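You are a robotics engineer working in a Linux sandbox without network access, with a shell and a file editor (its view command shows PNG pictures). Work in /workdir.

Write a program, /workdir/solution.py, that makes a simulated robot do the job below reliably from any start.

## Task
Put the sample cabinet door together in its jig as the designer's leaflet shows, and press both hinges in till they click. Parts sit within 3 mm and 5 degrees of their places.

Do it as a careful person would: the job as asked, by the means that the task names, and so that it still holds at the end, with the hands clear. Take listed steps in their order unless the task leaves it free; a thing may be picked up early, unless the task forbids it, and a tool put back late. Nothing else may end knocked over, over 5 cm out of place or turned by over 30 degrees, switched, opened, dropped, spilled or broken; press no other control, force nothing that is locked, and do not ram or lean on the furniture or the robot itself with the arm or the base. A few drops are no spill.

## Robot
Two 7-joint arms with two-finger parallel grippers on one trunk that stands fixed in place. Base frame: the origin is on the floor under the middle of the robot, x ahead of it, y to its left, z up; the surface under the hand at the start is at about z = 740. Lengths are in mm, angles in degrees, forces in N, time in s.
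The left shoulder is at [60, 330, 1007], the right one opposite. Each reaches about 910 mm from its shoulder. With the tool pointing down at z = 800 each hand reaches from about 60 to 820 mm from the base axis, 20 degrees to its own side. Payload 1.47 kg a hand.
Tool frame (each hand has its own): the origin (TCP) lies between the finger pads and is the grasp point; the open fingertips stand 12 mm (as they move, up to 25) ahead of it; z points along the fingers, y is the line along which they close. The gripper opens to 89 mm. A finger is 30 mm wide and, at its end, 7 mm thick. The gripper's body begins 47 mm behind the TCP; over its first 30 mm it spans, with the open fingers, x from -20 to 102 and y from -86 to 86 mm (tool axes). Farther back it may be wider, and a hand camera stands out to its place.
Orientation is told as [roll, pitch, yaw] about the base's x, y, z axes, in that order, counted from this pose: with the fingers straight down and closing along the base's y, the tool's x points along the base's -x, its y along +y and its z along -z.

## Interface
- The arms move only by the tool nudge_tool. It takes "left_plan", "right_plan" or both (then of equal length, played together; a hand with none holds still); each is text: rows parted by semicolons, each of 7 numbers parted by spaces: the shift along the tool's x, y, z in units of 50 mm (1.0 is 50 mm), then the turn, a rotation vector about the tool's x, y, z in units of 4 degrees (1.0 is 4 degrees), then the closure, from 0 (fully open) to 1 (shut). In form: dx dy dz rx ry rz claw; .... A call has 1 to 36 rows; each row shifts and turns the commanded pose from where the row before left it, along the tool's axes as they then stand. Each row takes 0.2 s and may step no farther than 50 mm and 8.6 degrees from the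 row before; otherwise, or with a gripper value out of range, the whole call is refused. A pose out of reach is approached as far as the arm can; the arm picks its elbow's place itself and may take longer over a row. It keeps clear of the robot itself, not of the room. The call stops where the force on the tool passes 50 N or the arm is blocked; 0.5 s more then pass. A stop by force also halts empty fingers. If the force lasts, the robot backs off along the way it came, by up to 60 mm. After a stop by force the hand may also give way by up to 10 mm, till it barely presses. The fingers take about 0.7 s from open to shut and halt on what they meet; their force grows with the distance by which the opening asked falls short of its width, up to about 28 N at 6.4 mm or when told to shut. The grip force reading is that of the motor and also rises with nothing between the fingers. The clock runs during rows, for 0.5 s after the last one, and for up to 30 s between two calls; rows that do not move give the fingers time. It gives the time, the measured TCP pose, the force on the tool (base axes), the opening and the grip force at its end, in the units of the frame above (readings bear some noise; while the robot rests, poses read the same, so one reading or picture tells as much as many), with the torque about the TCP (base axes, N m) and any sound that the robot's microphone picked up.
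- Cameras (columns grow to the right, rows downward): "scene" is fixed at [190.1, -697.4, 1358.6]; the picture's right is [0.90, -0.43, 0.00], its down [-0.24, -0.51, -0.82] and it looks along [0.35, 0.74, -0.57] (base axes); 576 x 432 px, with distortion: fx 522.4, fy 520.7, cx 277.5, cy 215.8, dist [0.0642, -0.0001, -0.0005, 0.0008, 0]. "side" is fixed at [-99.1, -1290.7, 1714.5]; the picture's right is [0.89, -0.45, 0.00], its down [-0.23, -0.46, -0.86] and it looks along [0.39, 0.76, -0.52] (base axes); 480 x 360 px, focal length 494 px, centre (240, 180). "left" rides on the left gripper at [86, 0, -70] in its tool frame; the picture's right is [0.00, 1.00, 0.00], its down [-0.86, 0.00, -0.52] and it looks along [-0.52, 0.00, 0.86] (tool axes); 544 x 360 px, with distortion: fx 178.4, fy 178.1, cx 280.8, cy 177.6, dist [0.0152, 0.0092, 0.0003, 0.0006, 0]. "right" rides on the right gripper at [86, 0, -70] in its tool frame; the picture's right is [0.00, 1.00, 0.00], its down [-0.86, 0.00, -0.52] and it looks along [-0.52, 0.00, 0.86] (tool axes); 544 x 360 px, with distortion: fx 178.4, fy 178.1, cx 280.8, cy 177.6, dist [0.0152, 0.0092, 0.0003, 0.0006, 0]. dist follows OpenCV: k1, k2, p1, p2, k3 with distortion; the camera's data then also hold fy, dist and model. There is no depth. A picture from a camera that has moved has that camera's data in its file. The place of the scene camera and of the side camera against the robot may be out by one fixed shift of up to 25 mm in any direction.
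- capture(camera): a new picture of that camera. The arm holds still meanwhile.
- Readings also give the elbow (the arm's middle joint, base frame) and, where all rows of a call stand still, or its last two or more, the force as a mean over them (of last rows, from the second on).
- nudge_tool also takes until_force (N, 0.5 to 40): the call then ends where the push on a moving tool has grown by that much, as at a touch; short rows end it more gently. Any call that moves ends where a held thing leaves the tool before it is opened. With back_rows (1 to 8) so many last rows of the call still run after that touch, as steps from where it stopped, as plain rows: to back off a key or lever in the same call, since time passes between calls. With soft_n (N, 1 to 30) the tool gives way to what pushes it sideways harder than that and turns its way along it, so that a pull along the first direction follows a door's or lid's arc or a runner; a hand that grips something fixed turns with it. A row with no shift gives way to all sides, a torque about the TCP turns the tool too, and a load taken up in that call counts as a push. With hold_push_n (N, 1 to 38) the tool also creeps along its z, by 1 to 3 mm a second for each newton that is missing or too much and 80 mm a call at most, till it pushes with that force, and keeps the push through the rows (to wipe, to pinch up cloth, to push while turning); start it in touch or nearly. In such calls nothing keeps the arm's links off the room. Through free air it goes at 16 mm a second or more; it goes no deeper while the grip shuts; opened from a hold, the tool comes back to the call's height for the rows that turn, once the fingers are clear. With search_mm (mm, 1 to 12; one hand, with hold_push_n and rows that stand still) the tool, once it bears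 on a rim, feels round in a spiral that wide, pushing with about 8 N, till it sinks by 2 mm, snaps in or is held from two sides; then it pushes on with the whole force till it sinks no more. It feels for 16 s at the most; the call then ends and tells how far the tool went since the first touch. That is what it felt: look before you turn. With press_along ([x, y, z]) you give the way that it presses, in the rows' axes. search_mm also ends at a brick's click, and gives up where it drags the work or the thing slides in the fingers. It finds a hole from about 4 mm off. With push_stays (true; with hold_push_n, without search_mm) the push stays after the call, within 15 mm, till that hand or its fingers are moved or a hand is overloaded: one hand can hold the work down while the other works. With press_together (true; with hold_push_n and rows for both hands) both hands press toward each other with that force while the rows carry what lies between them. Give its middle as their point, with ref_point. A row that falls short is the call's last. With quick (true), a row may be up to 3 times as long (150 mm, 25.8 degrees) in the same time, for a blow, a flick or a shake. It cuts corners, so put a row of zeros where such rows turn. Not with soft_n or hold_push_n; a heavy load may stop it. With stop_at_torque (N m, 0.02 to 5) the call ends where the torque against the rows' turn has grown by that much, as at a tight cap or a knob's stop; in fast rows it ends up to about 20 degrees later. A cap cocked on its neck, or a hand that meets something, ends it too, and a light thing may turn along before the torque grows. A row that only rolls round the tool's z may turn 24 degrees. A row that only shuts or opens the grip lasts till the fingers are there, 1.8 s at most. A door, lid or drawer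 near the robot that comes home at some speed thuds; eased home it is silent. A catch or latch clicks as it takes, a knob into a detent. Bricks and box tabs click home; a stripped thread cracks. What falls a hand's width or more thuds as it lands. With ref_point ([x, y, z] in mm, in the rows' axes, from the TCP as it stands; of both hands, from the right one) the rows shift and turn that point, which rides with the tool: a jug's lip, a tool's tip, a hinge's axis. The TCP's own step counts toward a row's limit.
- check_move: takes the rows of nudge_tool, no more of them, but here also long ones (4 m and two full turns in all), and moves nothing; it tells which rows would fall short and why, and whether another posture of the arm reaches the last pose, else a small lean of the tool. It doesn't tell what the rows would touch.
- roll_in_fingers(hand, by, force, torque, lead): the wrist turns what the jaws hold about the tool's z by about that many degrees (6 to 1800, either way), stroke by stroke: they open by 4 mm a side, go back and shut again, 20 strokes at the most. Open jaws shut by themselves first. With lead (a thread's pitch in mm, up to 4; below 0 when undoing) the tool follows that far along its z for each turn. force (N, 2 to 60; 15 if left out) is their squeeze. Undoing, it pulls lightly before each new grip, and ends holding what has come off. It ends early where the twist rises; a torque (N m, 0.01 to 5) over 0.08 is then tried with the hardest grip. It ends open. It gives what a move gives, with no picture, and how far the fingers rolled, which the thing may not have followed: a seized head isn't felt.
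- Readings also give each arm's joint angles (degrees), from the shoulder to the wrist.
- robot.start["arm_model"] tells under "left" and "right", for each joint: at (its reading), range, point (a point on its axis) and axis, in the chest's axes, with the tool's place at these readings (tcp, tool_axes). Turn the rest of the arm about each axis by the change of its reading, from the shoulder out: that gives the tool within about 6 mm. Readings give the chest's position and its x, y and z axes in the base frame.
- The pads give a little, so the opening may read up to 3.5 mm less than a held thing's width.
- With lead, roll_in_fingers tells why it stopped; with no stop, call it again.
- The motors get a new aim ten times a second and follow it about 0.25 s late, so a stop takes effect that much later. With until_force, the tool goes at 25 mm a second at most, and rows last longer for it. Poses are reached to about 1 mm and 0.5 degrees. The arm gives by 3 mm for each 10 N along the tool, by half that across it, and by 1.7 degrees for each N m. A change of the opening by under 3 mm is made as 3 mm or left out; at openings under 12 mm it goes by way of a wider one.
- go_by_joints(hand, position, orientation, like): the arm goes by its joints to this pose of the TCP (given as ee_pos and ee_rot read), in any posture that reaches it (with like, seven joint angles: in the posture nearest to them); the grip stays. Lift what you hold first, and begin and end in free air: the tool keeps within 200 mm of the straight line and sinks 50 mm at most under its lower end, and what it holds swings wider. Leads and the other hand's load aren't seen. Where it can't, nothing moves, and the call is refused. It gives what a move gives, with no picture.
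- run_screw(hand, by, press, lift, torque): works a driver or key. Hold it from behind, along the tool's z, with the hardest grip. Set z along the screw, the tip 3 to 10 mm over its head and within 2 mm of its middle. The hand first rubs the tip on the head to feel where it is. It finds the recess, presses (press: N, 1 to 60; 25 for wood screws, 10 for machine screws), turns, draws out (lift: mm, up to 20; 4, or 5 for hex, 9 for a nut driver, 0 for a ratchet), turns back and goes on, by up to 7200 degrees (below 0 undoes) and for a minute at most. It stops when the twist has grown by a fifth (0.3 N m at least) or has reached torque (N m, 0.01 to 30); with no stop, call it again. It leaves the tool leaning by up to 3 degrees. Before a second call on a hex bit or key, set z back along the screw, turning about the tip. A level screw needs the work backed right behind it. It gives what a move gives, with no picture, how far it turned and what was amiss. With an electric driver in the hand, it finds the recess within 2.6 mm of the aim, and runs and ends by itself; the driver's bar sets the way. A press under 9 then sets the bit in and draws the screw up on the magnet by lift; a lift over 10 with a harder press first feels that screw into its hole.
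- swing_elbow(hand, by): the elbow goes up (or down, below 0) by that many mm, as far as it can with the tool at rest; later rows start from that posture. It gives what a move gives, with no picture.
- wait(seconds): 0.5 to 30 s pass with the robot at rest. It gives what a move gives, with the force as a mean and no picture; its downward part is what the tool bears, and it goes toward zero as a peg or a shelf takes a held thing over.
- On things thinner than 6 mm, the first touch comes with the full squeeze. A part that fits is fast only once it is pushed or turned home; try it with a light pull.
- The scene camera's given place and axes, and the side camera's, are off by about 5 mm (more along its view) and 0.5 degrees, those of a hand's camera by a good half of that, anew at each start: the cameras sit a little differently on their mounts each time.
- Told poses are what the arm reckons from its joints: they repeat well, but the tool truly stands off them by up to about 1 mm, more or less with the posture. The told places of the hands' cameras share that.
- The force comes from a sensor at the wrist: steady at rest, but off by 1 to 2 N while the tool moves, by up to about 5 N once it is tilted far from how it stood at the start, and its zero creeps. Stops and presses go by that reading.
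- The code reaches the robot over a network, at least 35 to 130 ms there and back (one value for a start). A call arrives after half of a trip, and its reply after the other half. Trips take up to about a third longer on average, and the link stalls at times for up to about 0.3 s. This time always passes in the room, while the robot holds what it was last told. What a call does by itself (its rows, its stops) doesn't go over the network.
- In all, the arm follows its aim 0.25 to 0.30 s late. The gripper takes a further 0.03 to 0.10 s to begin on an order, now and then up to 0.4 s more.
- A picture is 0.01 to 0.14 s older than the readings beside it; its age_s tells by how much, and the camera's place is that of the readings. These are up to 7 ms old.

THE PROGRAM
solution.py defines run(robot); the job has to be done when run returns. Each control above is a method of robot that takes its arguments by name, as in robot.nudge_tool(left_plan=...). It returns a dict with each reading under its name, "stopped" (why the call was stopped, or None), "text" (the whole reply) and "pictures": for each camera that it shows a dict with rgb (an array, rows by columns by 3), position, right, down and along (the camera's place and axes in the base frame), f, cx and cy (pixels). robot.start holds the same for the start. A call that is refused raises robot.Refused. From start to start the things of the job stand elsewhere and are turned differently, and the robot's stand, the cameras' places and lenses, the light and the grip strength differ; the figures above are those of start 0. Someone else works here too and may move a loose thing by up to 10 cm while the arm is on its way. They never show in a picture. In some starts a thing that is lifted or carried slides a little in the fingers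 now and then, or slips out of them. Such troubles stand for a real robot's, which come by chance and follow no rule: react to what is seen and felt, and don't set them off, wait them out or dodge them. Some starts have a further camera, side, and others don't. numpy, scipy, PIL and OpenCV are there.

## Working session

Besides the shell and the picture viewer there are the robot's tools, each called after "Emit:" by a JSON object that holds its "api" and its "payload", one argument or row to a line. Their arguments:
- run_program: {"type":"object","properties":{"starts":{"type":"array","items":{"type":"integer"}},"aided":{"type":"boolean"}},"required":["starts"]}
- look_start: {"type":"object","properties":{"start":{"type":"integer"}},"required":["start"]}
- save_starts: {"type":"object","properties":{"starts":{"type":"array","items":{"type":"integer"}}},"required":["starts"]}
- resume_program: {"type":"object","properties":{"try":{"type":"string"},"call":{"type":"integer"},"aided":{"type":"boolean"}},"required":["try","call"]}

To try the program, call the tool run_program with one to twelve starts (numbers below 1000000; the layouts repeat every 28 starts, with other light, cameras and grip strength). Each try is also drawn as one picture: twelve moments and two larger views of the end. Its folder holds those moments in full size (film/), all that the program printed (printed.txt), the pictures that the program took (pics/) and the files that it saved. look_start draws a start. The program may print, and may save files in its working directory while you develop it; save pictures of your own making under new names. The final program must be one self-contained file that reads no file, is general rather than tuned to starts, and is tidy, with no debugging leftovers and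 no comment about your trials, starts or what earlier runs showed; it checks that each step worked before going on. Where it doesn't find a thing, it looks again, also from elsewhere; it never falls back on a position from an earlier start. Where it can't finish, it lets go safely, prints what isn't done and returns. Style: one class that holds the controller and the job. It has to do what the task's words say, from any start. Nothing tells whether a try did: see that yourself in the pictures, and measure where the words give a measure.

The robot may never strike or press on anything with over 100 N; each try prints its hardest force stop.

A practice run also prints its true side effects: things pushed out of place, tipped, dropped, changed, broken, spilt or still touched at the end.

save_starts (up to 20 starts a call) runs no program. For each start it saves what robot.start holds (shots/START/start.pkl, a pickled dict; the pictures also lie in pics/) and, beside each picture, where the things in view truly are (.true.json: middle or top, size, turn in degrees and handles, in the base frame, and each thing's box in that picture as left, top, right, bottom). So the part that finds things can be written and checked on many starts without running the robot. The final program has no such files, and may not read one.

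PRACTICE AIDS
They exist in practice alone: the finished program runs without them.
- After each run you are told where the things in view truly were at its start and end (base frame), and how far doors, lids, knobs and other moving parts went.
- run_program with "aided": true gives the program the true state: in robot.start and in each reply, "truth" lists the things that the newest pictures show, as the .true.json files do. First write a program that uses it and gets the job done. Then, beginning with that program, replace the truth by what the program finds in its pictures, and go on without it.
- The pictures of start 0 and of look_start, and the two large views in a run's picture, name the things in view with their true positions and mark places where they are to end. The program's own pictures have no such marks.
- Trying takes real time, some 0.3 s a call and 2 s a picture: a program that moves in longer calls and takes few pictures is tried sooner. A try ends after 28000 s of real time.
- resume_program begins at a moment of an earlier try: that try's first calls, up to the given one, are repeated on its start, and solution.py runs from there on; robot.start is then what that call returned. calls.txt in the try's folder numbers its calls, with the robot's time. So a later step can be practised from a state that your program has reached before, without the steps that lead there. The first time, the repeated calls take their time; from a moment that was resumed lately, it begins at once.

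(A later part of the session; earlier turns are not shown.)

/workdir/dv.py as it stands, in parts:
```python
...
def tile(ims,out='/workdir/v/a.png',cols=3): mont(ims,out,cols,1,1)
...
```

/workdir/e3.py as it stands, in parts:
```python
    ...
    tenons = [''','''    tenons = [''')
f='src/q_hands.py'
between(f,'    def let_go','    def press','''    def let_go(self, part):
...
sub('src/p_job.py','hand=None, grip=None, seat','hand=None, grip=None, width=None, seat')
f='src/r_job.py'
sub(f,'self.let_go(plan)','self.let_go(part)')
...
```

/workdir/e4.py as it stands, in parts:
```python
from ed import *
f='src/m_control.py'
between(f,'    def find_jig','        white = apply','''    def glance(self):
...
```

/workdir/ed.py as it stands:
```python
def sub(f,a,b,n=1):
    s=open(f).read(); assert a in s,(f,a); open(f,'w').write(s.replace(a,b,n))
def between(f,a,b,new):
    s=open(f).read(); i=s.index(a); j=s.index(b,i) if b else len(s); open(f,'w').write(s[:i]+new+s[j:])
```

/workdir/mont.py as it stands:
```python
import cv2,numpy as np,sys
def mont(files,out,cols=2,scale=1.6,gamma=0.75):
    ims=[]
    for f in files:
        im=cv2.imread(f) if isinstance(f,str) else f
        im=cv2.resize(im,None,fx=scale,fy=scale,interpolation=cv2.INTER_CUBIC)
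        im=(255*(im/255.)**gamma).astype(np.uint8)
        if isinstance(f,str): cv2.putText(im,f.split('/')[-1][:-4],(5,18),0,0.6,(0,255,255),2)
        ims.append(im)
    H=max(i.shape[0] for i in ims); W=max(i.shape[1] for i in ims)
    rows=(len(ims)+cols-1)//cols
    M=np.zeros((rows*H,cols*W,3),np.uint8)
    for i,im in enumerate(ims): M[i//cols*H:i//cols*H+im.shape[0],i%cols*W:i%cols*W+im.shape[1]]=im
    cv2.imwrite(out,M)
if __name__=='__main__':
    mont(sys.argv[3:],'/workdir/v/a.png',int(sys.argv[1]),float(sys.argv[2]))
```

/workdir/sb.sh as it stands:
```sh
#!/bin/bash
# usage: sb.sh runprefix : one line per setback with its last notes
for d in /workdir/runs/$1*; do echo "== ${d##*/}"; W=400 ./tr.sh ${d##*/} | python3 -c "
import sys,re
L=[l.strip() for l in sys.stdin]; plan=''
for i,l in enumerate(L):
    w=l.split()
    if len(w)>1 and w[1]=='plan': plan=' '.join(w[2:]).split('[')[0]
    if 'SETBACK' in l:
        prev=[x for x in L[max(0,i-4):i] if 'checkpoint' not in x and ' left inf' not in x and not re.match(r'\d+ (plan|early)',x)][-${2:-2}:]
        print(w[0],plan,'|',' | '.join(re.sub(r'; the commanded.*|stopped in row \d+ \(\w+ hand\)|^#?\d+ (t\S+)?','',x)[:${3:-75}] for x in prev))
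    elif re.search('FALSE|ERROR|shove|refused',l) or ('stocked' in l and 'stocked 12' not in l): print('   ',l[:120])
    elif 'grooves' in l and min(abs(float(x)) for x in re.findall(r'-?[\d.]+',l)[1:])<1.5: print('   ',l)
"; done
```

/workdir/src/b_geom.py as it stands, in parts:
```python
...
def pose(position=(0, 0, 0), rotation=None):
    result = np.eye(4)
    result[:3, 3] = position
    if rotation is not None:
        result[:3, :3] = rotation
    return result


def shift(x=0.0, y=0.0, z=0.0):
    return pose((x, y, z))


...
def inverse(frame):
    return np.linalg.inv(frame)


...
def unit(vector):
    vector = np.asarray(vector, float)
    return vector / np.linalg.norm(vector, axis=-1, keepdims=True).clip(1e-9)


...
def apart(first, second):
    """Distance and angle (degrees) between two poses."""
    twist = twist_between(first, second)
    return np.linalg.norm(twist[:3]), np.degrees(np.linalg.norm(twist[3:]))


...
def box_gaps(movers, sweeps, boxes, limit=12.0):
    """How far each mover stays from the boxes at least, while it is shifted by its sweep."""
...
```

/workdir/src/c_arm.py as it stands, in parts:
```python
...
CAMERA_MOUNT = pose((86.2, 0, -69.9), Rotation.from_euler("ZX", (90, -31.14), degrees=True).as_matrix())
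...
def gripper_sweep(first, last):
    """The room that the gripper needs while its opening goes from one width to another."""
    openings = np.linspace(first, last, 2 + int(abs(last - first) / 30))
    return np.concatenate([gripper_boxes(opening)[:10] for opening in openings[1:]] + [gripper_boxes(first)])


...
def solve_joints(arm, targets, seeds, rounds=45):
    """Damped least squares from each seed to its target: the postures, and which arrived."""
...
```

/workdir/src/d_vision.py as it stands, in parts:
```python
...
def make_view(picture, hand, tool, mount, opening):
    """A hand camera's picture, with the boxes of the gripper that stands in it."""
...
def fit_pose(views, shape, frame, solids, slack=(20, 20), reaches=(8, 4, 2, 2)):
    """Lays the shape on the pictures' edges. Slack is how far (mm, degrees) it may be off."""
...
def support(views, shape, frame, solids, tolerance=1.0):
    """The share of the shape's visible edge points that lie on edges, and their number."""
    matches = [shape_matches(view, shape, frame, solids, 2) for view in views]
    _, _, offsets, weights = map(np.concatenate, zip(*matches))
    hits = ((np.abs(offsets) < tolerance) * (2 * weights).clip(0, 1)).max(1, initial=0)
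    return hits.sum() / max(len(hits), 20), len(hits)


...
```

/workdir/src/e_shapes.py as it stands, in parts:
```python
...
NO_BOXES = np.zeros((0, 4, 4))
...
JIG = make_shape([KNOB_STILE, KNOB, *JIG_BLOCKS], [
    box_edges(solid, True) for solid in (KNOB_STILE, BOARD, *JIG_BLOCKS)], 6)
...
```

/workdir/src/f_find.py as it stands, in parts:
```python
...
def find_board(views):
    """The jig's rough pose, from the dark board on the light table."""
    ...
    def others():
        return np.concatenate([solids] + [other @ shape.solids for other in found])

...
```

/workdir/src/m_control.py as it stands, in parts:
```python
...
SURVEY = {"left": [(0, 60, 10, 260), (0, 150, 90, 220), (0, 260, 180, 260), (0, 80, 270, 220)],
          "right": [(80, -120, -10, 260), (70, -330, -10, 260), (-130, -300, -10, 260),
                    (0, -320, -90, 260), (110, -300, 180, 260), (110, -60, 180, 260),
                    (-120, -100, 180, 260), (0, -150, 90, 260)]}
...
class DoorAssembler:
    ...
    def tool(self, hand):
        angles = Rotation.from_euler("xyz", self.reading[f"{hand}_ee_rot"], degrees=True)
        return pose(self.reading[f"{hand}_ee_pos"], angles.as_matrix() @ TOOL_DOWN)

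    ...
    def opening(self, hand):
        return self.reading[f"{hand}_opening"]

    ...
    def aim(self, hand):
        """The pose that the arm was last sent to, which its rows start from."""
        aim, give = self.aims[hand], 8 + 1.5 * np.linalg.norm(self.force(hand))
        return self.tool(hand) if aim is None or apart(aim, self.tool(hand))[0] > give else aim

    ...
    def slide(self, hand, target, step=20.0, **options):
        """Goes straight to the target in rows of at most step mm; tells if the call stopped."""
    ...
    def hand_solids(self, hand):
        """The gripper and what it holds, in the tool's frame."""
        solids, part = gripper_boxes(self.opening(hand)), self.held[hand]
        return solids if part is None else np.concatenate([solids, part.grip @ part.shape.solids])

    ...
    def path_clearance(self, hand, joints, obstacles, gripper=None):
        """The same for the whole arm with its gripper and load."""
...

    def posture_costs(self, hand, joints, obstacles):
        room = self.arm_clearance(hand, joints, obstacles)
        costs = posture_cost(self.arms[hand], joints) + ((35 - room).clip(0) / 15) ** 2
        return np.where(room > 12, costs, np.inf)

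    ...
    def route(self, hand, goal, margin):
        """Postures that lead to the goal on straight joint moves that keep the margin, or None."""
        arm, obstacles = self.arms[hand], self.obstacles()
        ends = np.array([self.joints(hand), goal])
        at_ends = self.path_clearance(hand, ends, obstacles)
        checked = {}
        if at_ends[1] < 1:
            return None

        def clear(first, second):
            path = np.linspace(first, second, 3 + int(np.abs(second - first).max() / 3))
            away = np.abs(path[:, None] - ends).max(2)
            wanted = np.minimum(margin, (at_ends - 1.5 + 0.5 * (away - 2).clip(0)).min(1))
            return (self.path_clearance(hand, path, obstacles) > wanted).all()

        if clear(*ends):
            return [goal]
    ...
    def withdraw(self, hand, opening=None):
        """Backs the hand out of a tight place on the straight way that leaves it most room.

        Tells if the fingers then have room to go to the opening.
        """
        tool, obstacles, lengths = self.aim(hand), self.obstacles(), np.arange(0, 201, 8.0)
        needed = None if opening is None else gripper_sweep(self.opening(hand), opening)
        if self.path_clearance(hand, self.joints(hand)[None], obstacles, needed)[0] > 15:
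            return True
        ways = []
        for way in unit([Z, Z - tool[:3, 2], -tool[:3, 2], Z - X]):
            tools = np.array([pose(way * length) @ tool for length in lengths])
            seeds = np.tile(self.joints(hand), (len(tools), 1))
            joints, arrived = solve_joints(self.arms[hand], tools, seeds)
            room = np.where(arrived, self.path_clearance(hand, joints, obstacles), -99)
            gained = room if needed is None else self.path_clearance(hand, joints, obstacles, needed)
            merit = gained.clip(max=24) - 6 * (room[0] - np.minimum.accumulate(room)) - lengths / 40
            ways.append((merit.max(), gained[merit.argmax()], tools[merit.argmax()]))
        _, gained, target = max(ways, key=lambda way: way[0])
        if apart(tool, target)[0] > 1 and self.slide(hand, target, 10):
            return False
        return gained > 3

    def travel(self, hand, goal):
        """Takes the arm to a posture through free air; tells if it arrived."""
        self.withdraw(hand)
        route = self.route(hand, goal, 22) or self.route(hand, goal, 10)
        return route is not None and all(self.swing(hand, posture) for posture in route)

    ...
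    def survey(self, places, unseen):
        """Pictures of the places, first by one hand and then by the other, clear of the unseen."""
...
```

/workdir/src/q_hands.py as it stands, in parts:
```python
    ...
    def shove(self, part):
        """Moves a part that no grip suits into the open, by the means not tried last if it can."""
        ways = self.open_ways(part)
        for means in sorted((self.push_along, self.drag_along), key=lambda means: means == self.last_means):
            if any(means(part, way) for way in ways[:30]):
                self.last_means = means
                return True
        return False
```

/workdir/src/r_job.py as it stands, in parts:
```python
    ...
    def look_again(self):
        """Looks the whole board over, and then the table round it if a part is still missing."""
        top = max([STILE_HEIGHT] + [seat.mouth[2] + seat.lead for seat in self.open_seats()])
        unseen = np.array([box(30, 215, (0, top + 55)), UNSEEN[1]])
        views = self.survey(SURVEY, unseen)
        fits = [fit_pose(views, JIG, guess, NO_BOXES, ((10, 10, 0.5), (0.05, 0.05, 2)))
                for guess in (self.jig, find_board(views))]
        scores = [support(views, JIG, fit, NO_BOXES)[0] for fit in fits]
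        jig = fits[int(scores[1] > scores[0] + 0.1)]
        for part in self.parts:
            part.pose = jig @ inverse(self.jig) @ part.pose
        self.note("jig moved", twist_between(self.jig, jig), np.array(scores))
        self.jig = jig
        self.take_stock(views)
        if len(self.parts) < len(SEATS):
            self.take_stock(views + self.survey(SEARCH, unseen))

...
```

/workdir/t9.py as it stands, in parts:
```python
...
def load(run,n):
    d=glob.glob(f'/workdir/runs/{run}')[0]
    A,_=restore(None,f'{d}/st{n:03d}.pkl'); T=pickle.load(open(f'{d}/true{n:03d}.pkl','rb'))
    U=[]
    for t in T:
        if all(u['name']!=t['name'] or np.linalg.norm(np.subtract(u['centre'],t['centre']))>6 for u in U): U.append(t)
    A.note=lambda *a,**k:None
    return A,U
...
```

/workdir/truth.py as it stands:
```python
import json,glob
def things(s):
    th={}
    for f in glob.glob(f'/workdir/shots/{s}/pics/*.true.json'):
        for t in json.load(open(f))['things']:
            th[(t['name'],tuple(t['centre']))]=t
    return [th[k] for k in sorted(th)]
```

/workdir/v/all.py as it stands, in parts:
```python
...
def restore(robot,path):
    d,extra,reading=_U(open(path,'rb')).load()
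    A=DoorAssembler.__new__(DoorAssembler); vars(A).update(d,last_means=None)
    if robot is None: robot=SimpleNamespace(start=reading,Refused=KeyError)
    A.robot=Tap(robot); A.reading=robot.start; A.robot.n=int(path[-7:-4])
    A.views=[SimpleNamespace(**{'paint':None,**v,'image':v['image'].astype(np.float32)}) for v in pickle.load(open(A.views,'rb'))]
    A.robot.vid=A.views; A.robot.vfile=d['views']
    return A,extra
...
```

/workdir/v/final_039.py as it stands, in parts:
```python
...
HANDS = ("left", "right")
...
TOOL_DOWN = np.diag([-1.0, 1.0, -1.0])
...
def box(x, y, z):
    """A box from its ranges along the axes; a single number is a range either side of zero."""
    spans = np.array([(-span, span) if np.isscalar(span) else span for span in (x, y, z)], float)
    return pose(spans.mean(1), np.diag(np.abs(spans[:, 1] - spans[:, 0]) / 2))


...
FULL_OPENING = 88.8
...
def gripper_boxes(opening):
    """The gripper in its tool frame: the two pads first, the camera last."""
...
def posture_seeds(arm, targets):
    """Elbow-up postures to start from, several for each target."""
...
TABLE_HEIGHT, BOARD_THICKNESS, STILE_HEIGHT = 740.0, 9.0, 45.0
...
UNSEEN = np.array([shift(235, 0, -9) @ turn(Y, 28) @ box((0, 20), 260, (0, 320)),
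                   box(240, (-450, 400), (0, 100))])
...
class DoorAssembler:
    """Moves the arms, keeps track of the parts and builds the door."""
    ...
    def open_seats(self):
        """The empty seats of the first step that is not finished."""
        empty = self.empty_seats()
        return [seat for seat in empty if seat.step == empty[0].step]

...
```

```bash
cd /workdir && cat runs/039_start105/pics/460_right.json | tr -d '\n ' | cut -c1-700; echo; grep -n "def make_view" -A22 src/d_vision.py; grep -c capture runs/039_start105/calls.txt; ls runs/039_start105/pics/*.png | wc -l; grep capture runs/039_start105/calls.txt | awk '{print $1,$2}' > /tmp/a; ls runs/039_start105/pics/*.png | xargs -n1 basename | grep -v "^000" > /tmp/b; paste /tmp/a /tmp/b | awk '$2>700&&$2<1000' | tr '\n\t' '; '
```

```text
{"position":[536.6,-40.6,1091.0],"right":[0.4752,0.8553,0.2066],"down":[0.6013,-0.4872,0.6334],"along":[0.6423,-0.1768,-0.7458],"f":178.4,"cx":280.8,"cy":177.6,"fy":178.1,"dist":[0.0152,0.0092,0.0003,0.0006,0],"model":"radial","age_s":0.029}

12:def make_view(picture, hand, tool, mount, opening):
13-    """A hand camera's picture, with the boxes of the gripper that stands in it."""
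14-    image = np.asarray(picture["rgb"], np.float32)
15-    return SimpleNamespace(
16-        hand=hand, paint=None, image=image * np.float32(200 / np.percentile(image.max(2), 97)),
17-        tool=tool, camera=tool @ mount, gripper=tool @ gripper_boxes(opening)[:-2],
18-        focal=np.array([picture["f"], picture.get("fy", picture["f"])]),
19-        centre=np.array([picture["cx"], picture["cy"]]),
20-        distortion=np.array(picture.get("dist", np.zeros(5)), float))
21-
22-
23-def project(view, points):
24-    """The pixels of points; those behind or far beside the camera fall outside the picture."""
25-    local = (points - view.camera[:3, 3]) @ view.camera[:3, :3]
26-    depth = local[..., 2].clip(1e-3)
27-    x, y = (local[..., 0] / depth).clip(-3, 3), (local[..., 1] / depth).clip(-3, 3)
28-    k1, k2, p1, p2, k3 = view.distortion
29-    square = x * x + y * y
30-    radial = 1 + square * (k1 + square * (k2 + square * k3))
31-    return view.centre + view.focal * np.stack([
32-        x * radial + 2 * p1 * x * y + p2 * (square + 2 * x * x),
33-        y * radial + 2 * p2 * x * y + p1 * (square + 2 * y * y)], -1)
34-
158
162
384 705.4 430_left.png;386 707.9 432_left.png;399 725.0 446_left.png;412 771.9 460_right.png;414 773.3 462_right.png;417 776.1 465_right.png;419 777.7 467_right.png;421 780.4 469_right.png;424 782.9 472_right.png;427 785.6 475_right.png;430 789.8 479_right.png;437 800.5 486_left.png;441 806.0 490_left.png;445 810.7 494_left.png;449 817.5 498_left.png;465 879.5 515_left.png;468 882.0 518_left.png;471 885.5 521_left.png;474 889.7 524_left.png;478 897.9 529_right.png;480 900.2 531_right.png;482 902.7 533_right.png;484 904.2 535_right.png;486 906.9 537_right.png;488 908.5 539_right.png;491 911.7 542_right.png;494 914.4 545_right.png;499 952.8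 551_left.png;501 955.7 553_left.png;509 971.4 561_left.png;511 973.3 563_right.png;514 977.0 566_left.png;516 979.3 568_right.png;524 989.2 576_left.png;527 992.5 579_right.png;
```

```bash
cd /workdir && cat > t14.py <<'E'
exec(open('dv.py').read())
def picview(f):
    d=json.load(open(f[:-4]+'.json')); d['rgb']=cv2.imread(f)[...,::-1]
    cam=pose(d['position'],np.c_[d['right'],d['down'],d['along']])
    return make_view(d,'left',cam@inverse(CAMERA_MOUNT),CAMERA_MOUNT,88)
def group(run,a,b): return [picview(f) for f in sorted(glob.glob(f'runs/{run}/pics/*.png')) if a<=int(os.path.basename(f).split('_')[0])<=b and ('left' in f or 'right' in f)]
if __name__=='__main__':
    ims=[]
    for a,b in ((420,446),(460,498),(515,545)):
        V=group('039_start105',a,b); J=find_board(V) if a>450 else shift(615,70,749)
        J=fit_pose(V,JIG,J,NO_BOXES,((10, 10, 0.5), (0.05, 0.05, 2))); print(a,J[:3,3],np.degrees(np.arctan2(J[1,0],J[0,0])),support(V,JIG,J,NO_BOXES))
    mont([f'runs/039_start105/pics/{n}.png' for n in ('446_left','486_left','498_left','472_right','515_left','524_left')],'v/a.png',3,1,1)
E
python3 t14.py
```

```text
420 [614.84  70.64 747.29] -0.21141055016182791 (0.708767, 1529)
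460 [556.9   74.73 743.43] -4.999994381804182 (0.64425373, 4761)
515 [555.46  74.54 745.55] -4.833699267968622 (0.6801816, 4784)
```

View /workdir/v/a.png

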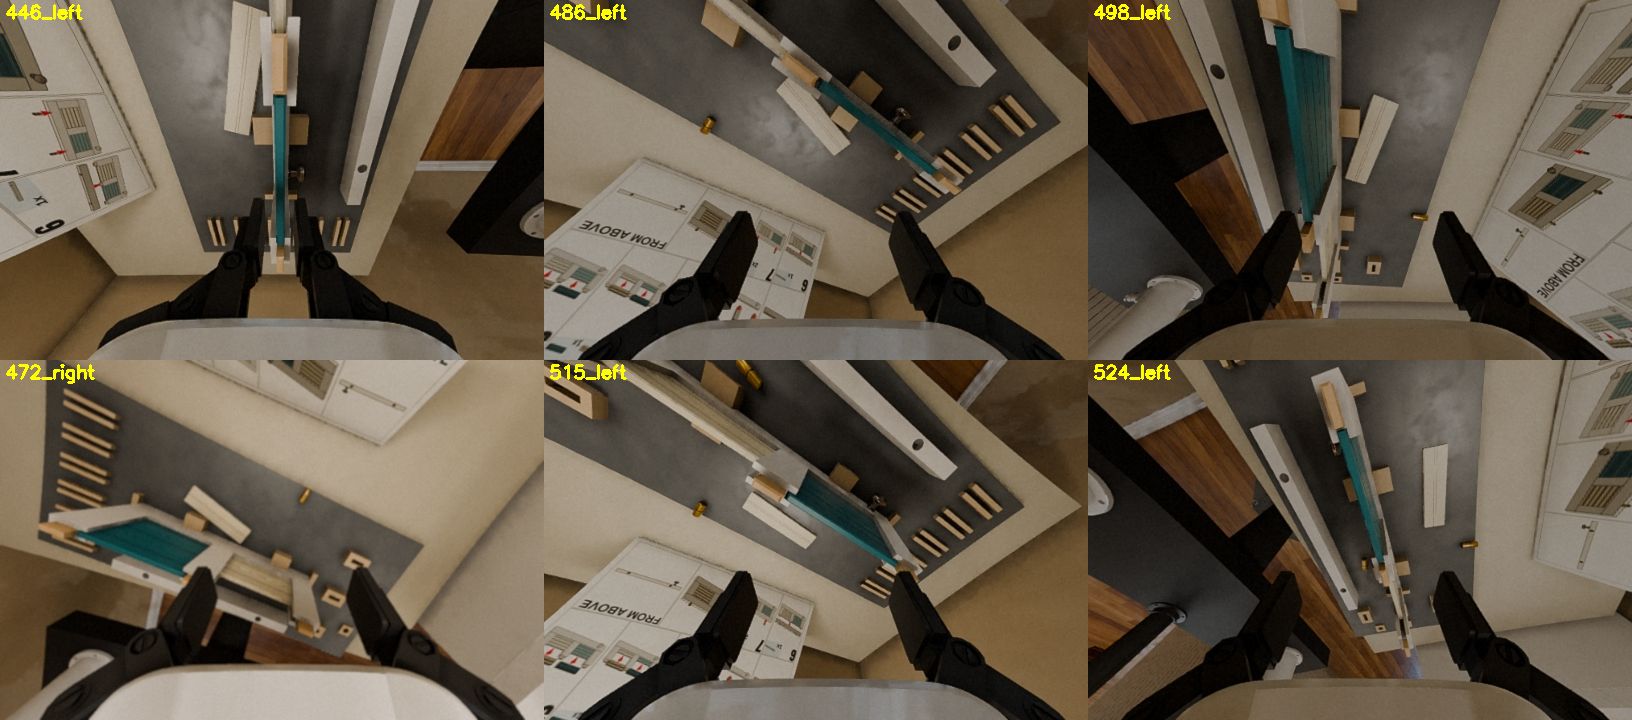

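```bash
cd /workdir && cat > solution.py <<'E'
def run(robot):
    s=robot.start
    for h in ('left','right'): print(h,s[h+'_ee_pos'],s[h+'_ee_rot'],s[h+'_wrist_force'],s[h+'_opening'])
    print(s['stopped'])
    r=robot.wait(seconds=1); print(r['left_wrist_force'],r['right_wrist_force'])
    for c in ('scene',):
        r=robot.capture(camera=c); print([(t['name'],t['centre'],t['yaw']) for t in r['truth'] if 'slat' in t['name'] or 'board' in t['name'] or 'middle' in t['name']])
E
```

```text
(no output)
```

Emit:
{"api": "resume_program", "payload": {
  "try": "039_start105",
  "call": 405,
  "aided": true
}}

```text
start 105: the program ran to its end; ended at 754 s after 2 calls; force stops 0; side effects: sd slat is still touched; picture: runs/041_start105/film.png
truly, at the start (base frame, mm): end rail middle [805.0, -200.0, 760.0], turned 2.0 degrees; middle rail middle [687.0, -337.0, 757.0], turned -111.0 degrees; end rail middle [515.0, -185.0, 780.0], turned -19.0 degrees; beadboard slat middle [485.0, 380.0, 769.0], turned -90.0 degrees; beadboard slat middle [593.0, 380.0, 769.0], turned -90.0 degrees; beadboard slat middle [755.0, 380.0, 769.0], turned -90.0 degrees; beadboard slat middle [539.0, 380.0, 769.0], turned -90.0 degrees; beadboard slat middle [647.0, 380.0, 769.0], turned -90.0 degrees; beadboard slat middle [701.0, 380.0, 769.0], turned -90.0 degrees; hinge stile middle [495.0, 70.0, 771.0], turned -89.0 degrees; barrel hinge middle [554.0, -28.0, 756.0], turned -15.0 degrees; barrel hinge middle [788.0, -35.0, 756.0], turned 82.0 degrees; knob stile middle [600.0, 70.0, 771.0], turned -90.0 degrees; door kit board middle [625.0, 70.0, 756.0], turned -90.0 degrees
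truly, at the end (base frame, mm): end rail middle [615.0, 248.0, 847.0], turned -90.0 degrees; middle rail middle [615.0, 70.0, 847.0], turned 90.0 degrees; end rail middle [615.0, -107.0, 847.0], turned 90.0 degrees; beadboard slat middle [615.0, 159.0, 846.0], turned -90.0 degrees; beadboard slat middle [615.0, 160.0, 806.0], turned -90.0 degrees; beadboard slat middle [615.0, 160.0, 886.0], turned -90.0 degrees; beadboard slat middle [615.0, -19.0, 806.0], turned -90.0 degrees; beadboard slat middle [615.0, -18.0, 846.0], turned -90.0 degrees; beadboard slat middle [670.0, 79.0, 769.0], turned -91.0 degrees; hinge stile middle [495.0, 70.0, 771.0], turned -89.0 degrees; barrel hinge middle [554.0, -28.0, 756.0], turned -15.0 degrees; barrel hinge middle [788.0, -35.0, 756.0], turned 82.0 degrees; door kit board middle [625.0, 70.0, 756.0], turned -90.0 degrees; knob stile middle [600.0, 70.0, 771.0], turned -90.0 degrees; door leaflet middle [954.0, 62.0, 873.0], turned -90.0 degrees
truly, parts that move: drink can ring pull turns from 0 (shut) to 100 (open) degrees: -0 at the start, -0 to -0 on the way, -0 at the end
left [330.3, 259.9, 1160.3] [0.1, 0.1, 44.9] [-0.1, 0.2, 0.6] 20.0
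right [653.5, -11.0, 780.6] [-10.9, -10.5, -178.8] [-0.2, 1.0, 0.1] 0.0
stopped in row 15 (right hand): the force on the tool changed by as much as was asked; the commanded pose now lies on the row's line, as far along as the tool got
[-0.1, 0.4, 0.6] [-0.3, 0.9, 0.0]
[('middle rail', [615.0, 70.0, 847.0], 90.0), ('beadboard slat', [615.0, 159.0, 846.0], -90.0), ('beadboard slat', [615.0, 160.0, 806.0], -90.0), ('beadboard slat', [615.0, 160.0, 886.0], -90.0), ('beadboard slat', [615.0, -19.0, 806.0], -90.0), ('beadboard slat', [615.0, -18.0, 846.0], -90.0), ('beadboard slat', [670.0, 79.0, 769.0], -91.0), ('door kit board', [625.0, 70.0, 756.0], -90.0)]
```

Emit:
{"api": "resume_program", "payload": {
  "try": "039_start105",
  "call": 406,
  "aided": true
}}

```text
start 105: the program ran to its end; ended at 758 s after 2 calls; force stops 0; side effects: sd slat is still touched; picture: runs/042_start105/film.png
truly, at the start (base frame, mm): end rail middle [805.0, -200.0, 760.0], turned 2.0 degrees; middle rail middle [687.0, -337.0, 757.0], turned -111.0 degrees; end rail middle [515.0, -185.0, 780.0], turned -19.0 degrees; beadboard slat middle [485.0, 380.0, 769.0], turned -90.0 degrees; beadboard slat middle [593.0, 380.0, 769.0], turned -90.0 degrees; beadboard slat middle [755.0, 380.0, 769.0], turned -90.0 degrees; beadboard slat middle [539.0, 380.0, 769.0], turned -90.0 degrees; beadboard slat middle [647.0, 380.0, 769.0], turned -90.0 degrees; beadboard slat middle [701.0, 380.0, 769.0], turned -90.0 degrees; hinge stile middle [495.0, 70.0, 771.0], turned -89.0 degrees; barrel hinge middle [554.0, -28.0, 756.0], turned -15.0 degrees; barrel hinge middle [788.0, -35.0, 756.0], turned 82.0 degrees; knob stile middle [600.0, 70.0, 771.0],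 turned -90.0 degrees; door kit board middle [625.0, 70.0, 756.0], turned -90.0 degrees
truly, at the end (base frame, mm): end rail middle [615.0, 248.0, 847.0], turned -90.0 degrees; middle rail middle [615.0, 70.0, 847.0], turned 90.0 degrees; end rail middle [615.0, -107.0, 847.0], turned 90.0 degrees; beadboard slat middle [615.0, 159.0, 846.0], turned -90.0 degrees; beadboard slat middle [615.0, 160.0, 806.0], turned -90.0 degrees; beadboard slat middle [615.0, 160.0, 886.0], turned -90.0 degrees; beadboard slat middle [615.0, -19.0, 806.0], turned -90.0 degrees; beadboard slat middle [615.0, -17.0, 846.0], turned -90.0 degrees; beadboard slat middle [675.0, 110.0, 769.0], turned -89.0 degrees; hinge stile middle [495.0, 70.0, 771.0], turned -89.0 degrees; barrel hinge middle [554.0, -28.0, 756.0], turned -15.0 degrees; barrel hinge middle [788.0, -35.0, 756.0], turned 82.0 degrees; door kit board middle [625.0, 70.0, 756.0], turned -90.0 degrees; knob stile middle [600.0, 70.0, 771.0], turned -90.0 degrees; door leaflet middle [954.0, 62.0, 873.0], turned -90.0 degrees
left [330.3, 259.9, 1160.3] [0.1, 0.1, 44.9] [-0.1, 0.3, 0.6] 20.0
right [664.1, 26.1, 780.0] [-10.9, -10.5, -178.8] [0.0, 0.7, -0.4] 0.0
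None
[-0.1, 0.2, 0.5] [0.0, 0.5, -0.5]
[('middle rail', [615.0, 70.0, 847.0], 90.0), ('beadboard slat', [615.0, 159.0, 846.0], -90.0), ('beadboard slat', [615.0, 160.0, 806.0], -90.0), ('beadboard slat', [615.0, 160.0, 886.0], -90.0), ('beadboard slat', [615.0, -19.0, 806.0], -90.0), ('beadboard slat', [615.0, -17.0, 846.0], -90.0), ('beadboard slat', [675.0, 110.0, 769.0], -89.0), ('door kit board', [625.0, 70.0, 756.0], -90.0)]
```

```bash
cd /workdir && grep -n "def box_distance" -A16 src/b_geom.py
```

```text
75:def box_distance(points, boxes, limit):
76-    """Each point's signed distance to the nearest box, told no farther than the limit."""
77-    flat = np.ascontiguousarray(points.reshape(-1, 3).T, np.float32)
78-    nearest = np.full(flat.shape[1], limit, np.float32)
79-    low, high = flat.min(1), flat.max(1)
80-    for centre, axes, half in zip(*box_parts(boxes)):
81-        extent = np.abs(axes) @ half + limit
82-        if (centre - extent > high).any() or (centre + extent < low).any():
83-            continue
84-        near = np.flatnonzero(flat[2] < np.float32(centre[2] + extent[2]))
85-        for axis in (1, 0):
86-            near = near[np.abs(flat[axis, near] - np.float32(centre[axis])) < extent[axis]]
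87-        over = np.abs(axes.T @ (flat[:, near] - centre[:, None])) - half[:, None]
88-        distance = np.linalg.norm(over.clip(0), axis=0) + over.max(0, initial=-np.inf).clip(max=0)
89-        nearest[near] = np.minimum(nearest[near], distance)
90-    return nearest.reshape(points.shape[:-1])
91-
```

Emit:
{"api": "resume_program", "payload": {
  "try": "039_start105",
  "call": 408,
  "aided": true
}}

```text
start 105: the program ran to its end; ended at 765 s after 2 calls; force stops 0; side effects: none; picture: runs/043_start105/film.png
truly, at the start (base frame, mm): end rail middle [805.0, -200.0, 760.0], turned 2.0 degrees; middle rail middle [687.0, -337.0, 757.0], turned -111.0 degrees; end rail middle [515.0, -185.0, 780.0], turned -19.0 degrees; beadboard slat middle [485.0, 380.0, 769.0], turned -90.0 degrees; beadboard slat middle [593.0, 380.0, 769.0], turned -90.0 degrees; beadboard slat middle [755.0, 380.0, 769.0], turned -90.0 degrees; beadboard slat middle [539.0, 380.0, 769.0], turned -90.0 degrees; beadboard slat middle [647.0, 380.0, 769.0], turned -90.0 degrees; beadboard slat middle [701.0, 380.0, 769.0], turned -90.0 degrees; hinge stile middle [495.0, 70.0, 771.0], turned -89.0 degrees; barrel hinge middle [554.0, -28.0, 756.0], turned -15.0 degrees; barrel hinge middle [788.0, -35.0, 756.0], turned 82.0 degrees; knob stile middle [600.0, 70.0, 771.0], turned -90.0 degrees; door kit board middle [625.0, 70.0, 756.0], turned -90.0 degrees
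truly, at the end (base frame, mm): end rail middle [574.0, 250.0, 847.0], turned -95.0 degrees; middle rail middle [558.0, 73.0, 847.0], turned 85.0 degrees; end rail middle [543.0, -104.0, 847.0], turned 85.0 degrees; beadboard slat middle [566.0, 162.0, 846.0], turned -95.0 degrees; beadboard slat middle [566.0, 163.0, 806.0], turned -95.0 degrees; beadboard slat middle [566.0, 162.0, 886.0], turned -95.0 degrees; beadboard slat middle [551.0, -16.0, 806.0], turned -95.0 degrees; beadboard slat middle [487.0, -24.0, 777.0], turned -123.0 degrees; beadboard slat middle [621.0, 108.0, 769.0], turned -94.0 degrees; hinge stile middle [439.0, 83.0, 771.0], turned -94.0 degrees; barrel hinge middle [491.0, -20.0, 756.0], turned -19.0 degrees; barrel hinge middle [722.0, -47.0, 756.0], turned 77.0 degrees; knob stile middle [544.0, 74.0, 771.0], turned -95.0 degrees; door kit board middle [568.0, 72.0, 756.0], turned -95.0 degrees; door leaflet middle [954.0, 62.0, 873.0], turned -90.0 degrees
left [330.4, 259.9, 1160.3] [0.1, 0.1, 44.9] [-0.2, 0.5, 0.4] 20.0
right [536.4, 22.3, 963.7] [-10.9, -10.5, -179.3] [0.3, 0.9, -0.5] 0.0
None
[-0.1, 0.4, 0.4] [0.4, 0.7, -0.7]
[('middle rail', [558.0, 73.0, 847.0], 85.0), ('beadboard slat', [566.0, 162.0, 846.0], -95.0), ('beadboard slat', [566.0, 163.0, 806.0], -95.0), ('beadboard slat', [566.0, 162.0, 886.0], -95.0), ('beadboard slat', [551.0, -16.0, 806.0], -95.0), ('beadboard slat', [487.0, -24.0, 777.0], -123.0), ('beadboard slat', [621.0, 108.0, 769.0], -94.0), ('door kit board', [568.0, 72.0, 756.0], -95.0)]
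```

```bash
cd /workdir && cat > /tmp/e.py <<'E'
import sys; sys.path.insert(0,'/workdir')
from ed import *
f='src/m_control.py'
sub(f,'''    def posture_costs(self, hand, joints, obstacles):''','''    def clearances(self, hand, joints, gripper=None):
        """A row of path clearances for each box that the hand is in now, and one for all the others.

        A hand that has to get out of one box must not hit another on the way.
        """
        obstacles = self.obstacles()
        inside = box_gaps(obstacles, 0, self.tool(hand) @ self.hand_solids(hand), 1.0) <= 0
        return np.array([self.path_clearance(hand, joints, group, gripper)
                         for group in (obstacles[~inside], *obstacles[inside, None])])

    def posture_costs(self, hand, joints, obstacles):''')
sub(f,'''        arm, obstacles = self.arms[hand], self.obstacles()
        ends = np.array([self.joints(hand), goal])
        at_ends = self.path_clearance(hand, ends, obstacles)
        checked = {}
        if at_ends[1] < 1:
            return None
''','''        arm, obstacles, checked = self.arms[hand], self.obstacles(), {}
        ends = np.array([self.joints(hand), goal])
        at_ends = self.clearances(hand, ends)
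        at_ends = np.minimum(at_ends, at_ends.min(0).clip(3))[:, None]
        if at_ends[..., 1].min() < 1:
            return None
''')
sub(f,'''(at_ends - 1.5 + 0.5 * (away - 2).clip(0)).min(1))
            return (self.path_clearance(hand, path, obstacles) > wanted).all()''','''(at_ends - 1.5 + 0.5 * (away - 2).clip(0)).min(2))
            return (self.clearances(hand, path) > wanted).all()''')
between(f,'''        tool, obstacles, lengths = self.aim(hand)''','''    def travel(''','''        tool, lengths, ways = self.aim(hand), np.arange(0, 201, 8.0), []
        needed = None if opening is None else gripper_sweep(self.opening(hand), opening)
        if self.clearances(hand, self.joints(hand)[None], needed).min() > 15:
            return True
        for way in unit([Z, Z - tool[:3, 2], -tool[:3, 2], Z - X]):
            tools = np.array([pose(way * length) @ tool for length in lengths])
            seeds = np.tile(self.joints(hand), (len(tools), 1))
            joints, arrived = solve_joints(self.arms[hand], tools, seeds)
            room = np.where(arrived, self.clearances(hand, joints), -99)
            gained = (room if needed is None else self.clearances(hand, joints, needed)).min(0)
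            at_start = np.minimum(room[:, :1], room[:, 0].min().clip(3, 15))
            lost = (at_start - np.minimum.accumulate(room, 1)).max(0).clip(0)
            merit = gained.clip(-15, 24) - 3 * lost - 2 * lost ** 2 - lengths / 40
            ways.append((merit.max(), gained[merit.argmax()], tools[merit.argmax()]))
        _, gained, target = max(ways, key=lambda way: way[0])
        if apart(tool, target)[0] > 1 and self.slide(hand, target, 10, until_force=15 if self.held[hand] else 6):
            return False
        return gained > 3

''')
sub('src/q_hands.py','''            if any(means(part, way) for way in ways[:30]):
                self.last_means = means
                return True
''','''            for way in ways[:30]:
                if means(part, way):
                    part.pose, self.last_means = pose(way) @ part.pose, means
                    return True
''')
E
python3 /tmp/e.py; grep -n "def gripper_sweep" -A8 src/*.py; ./sb.sh 040 2 70; ls runs/040_start105/ck*
```

```text
src/c_arm.py:41:def gripper_sweep(first, last):
src/c_arm.py-42-    """The room that the gripper needs while its opening goes from one width to another."""
src/c_arm.py-43-    openings = np.linspace(first, last, 2 + int(abs(last - first) / 30))
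src/c_arm.py-44-    return np.concatenate([gripper_boxes(opening)[:10] for opening in openings[1:]] + [gripper_boxes(first)])
src/c_arm.py-45-
src/c_arm.py-46-
src/c_arm.py-47-def arm_model(told, chest, mirrored):
src/c_arm.py-48-    axes = unit(told["axis"])
src/c_arm.py-49-    cross = np.swapaxes(np.cross(axes[:, None], np.eye(3)), 1, 2)
== 040_start105
    65 -- refused go_by_joints it found no way there; nothing moved
    67 -- refused go_by_joints it found no way there; nothing moved
    154 -- refused go_by_joints it found no way there; nothing moved
    155 -- refused go_by_joints it found no way there; nothing moved
334 left slat the cream slat of row 3 2.12  | pick 0 0.92 [-0.16 0.42 0.44] 0.00 |  o0.0 [-3 24 1 100 -5 58 -83] dq 8 stopped (left hand): the held thing
    557 -- refused go_by_joints it found no way there; nothing moved
runs/040_start105/ck031.pkl
runs/040_start105/ck097.pkl
runs/040_start105/ck143.pkl
runs/040_start105/ck182.pkl
runs/040_start105/ck211.pkl
runs/040_start105/ck240.pkl
runs/040_start105/ck268.pkl
runs/040_start105/ck296.pkl
runs/040_start105/ck322.pkl
runs/040_start105/ck378.pkl
runs/040_start105/ck473.pkl
runs/040_start105/ck492.pkl
runs/040_start105/ck520.pkl
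runs/040_start105/ck548.pkl
runs/040_start105/ck579.pkl
runs/040_start105/ck596.pkl
runs/040_start105/ck625.pkl
runs/040_start105/ck648.pkl
```

```bash
cd /workdir && cat > t7.py <<'E'
exec(open('dv.py').read())
import importlib.util
sp=importlib.util.spec_from_file_location('old','v/final_039.py'); old=importlib.util.module_from_spec(sp); sp.loader.exec_module(old)
A,_=restore(None,'runs/040_start105/ck378.pkl')
print([p.seat.name for p in A.parts if p.seat])
A.working='right'; A.held={h:None for h in HANDS}
T=pose((664.1,26.1,840),Rotation.from_euler('xyz',[-10.9,-10.5,-178.8],degrees=True).as_matrix()@TOOL_DOWN)
A.reading=dict(A.reading); A.reading['left_joint angles']=A.rests['left']
arm=A.arms['right']; seeds=posture_seeds(arm,T[None])[0]; J,ok=solve_joints(arm,np.repeat(T[None],len(seeds),0),seeds)
top=max([STILE_HEIGHT] + [seat.mouth[2] + seat.lead for seat in A.open_seats()])
for q in J[ok][:6]:
    A.reading.update({'right_ee_pos':T[:3,3],'right_ee_rot':[-10.9,-10.5,-178.8],'right_opening':0.,'right_joint angles':q}); A.aims['right']=None
    for name,fn in (('old',old.DoorAssembler.withdraw),('new',DoorAssembler.withdraw)):
        A.unseen=A.jig@np.array([box(30, 215, (0, top + 55)), UNSEEN[1]]); got=[T]
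        A.slide=lambda h,t,*a,**k: got.append(t)
        t0=time.time(); r=fn(A,'right',FULL_OPENING); dt=time.time()-t0; A.unseen=NO_BOXES
        w=got[-1][:3,3]-T[:3,3]
        print(q.round(),name,r,w.round(),'gap %.1f'%box_gaps(T@gripper_boxes(0),w,A.obstacles()).min(),'%.2fs'%dt)
E
python3 t7.py
```

```text
['the teal slat of row 2', 'the teal slat of row 1', 'the cream slat of row 2', 'the cream slat of row 1', 'the teal slat of row 3', 'the left end rail', 'the middle rail', 'the right end rail']
[24. 71.  5. 26.  9. 88. 25.] old True [-124.    0.  124.] gap -15.6 0.12s
[24. 71.  5. 26.  9. 88. 25.] new False [0. 0. 0.] gap 12.0 0.25s
[ 18.  74.  35.  25. -19.  89.  31.] old True [-124.    0.  124.] gap -15.6 0.12s
[ 18.  74.  35.  25. -19.  89.  31.] new False [0. 0. 0.] gap 12.0 0.26s
[ 29.  73. -17.  23.  30.  90.  21.] old True [-124.    0.  124.] gap -15.6 0.12s
[ 29.  73. -17.  23.  30.  90.  21.] new False [0. 0. 0.] gap 12.0 0.26s
[ 19.  73.  28.  26. -12.  88.  30.] old True [-124.    0.  124.] gap -15.6 0.12s
[ 19.  73.  28.  26. -12.  88.  30.] new False [0. 0. 0.] gap 12.0 0.25s
[ 29.  73. -16.  24.  29.  90.  22.] old True [-124.    0.  124.] gap -15.6 0.12s
[ 29.  73. -16.  24.  29.  90.  22.] new False [0. 0. 0.] gap 12.0 0.26s
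[ 19.  73.  28.  26. -12.  88.  30.] old True [-124.    0.  124.] gap -15.6 0.11s
[ 19.  73.  28.  26. -12.  88.  30.] new False [0. 0. 0.] gap 12.0 0.25s
```

```bash
cd /workdir && cat >> t7.py <<'E'
print('routes')
for q in J[ok][:4]:
    A.reading.update({'right_joint angles':q})
    for un in (A.jig@np.array([box(30, 215, (0, top + 55)), UNSEEN[1]]),NO_BOXES):
        A.unseen=un; t0=time.time(); A.trails['right']=[]
        r=A.route('right',A.rests['right'],22) or A.route('right',A.rests['right'],10)
        print(len(un),r and len(r),'%.1fs'%(time.time()-t0))
E
python3 t7.py | tail -9
```

```text
routes
2 2 0.1s
0 1 0.0s
2 2 0.2s
0 2 0.1s
2 1 0.0s
0 1 0.0s
2 2 0.2s
0 2 0.1s
```

```bash
cd /workdir && cat > /tmp/e.py <<'E'
import sys; sys.path.insert(0,'/workdir')
from ed import *
sub('src/r_job.py','''        views = self.survey(SURVEY, unseen)
''','''        views = self.survey(SURVEY, unseen) or self.survey(SURVEY, NO_BOXES)
        if not views:
            return
''')
E
python3 /tmp/e.py
./build.sh dev/log.py dev/drop.py
```

```text
2636 solution.py
```

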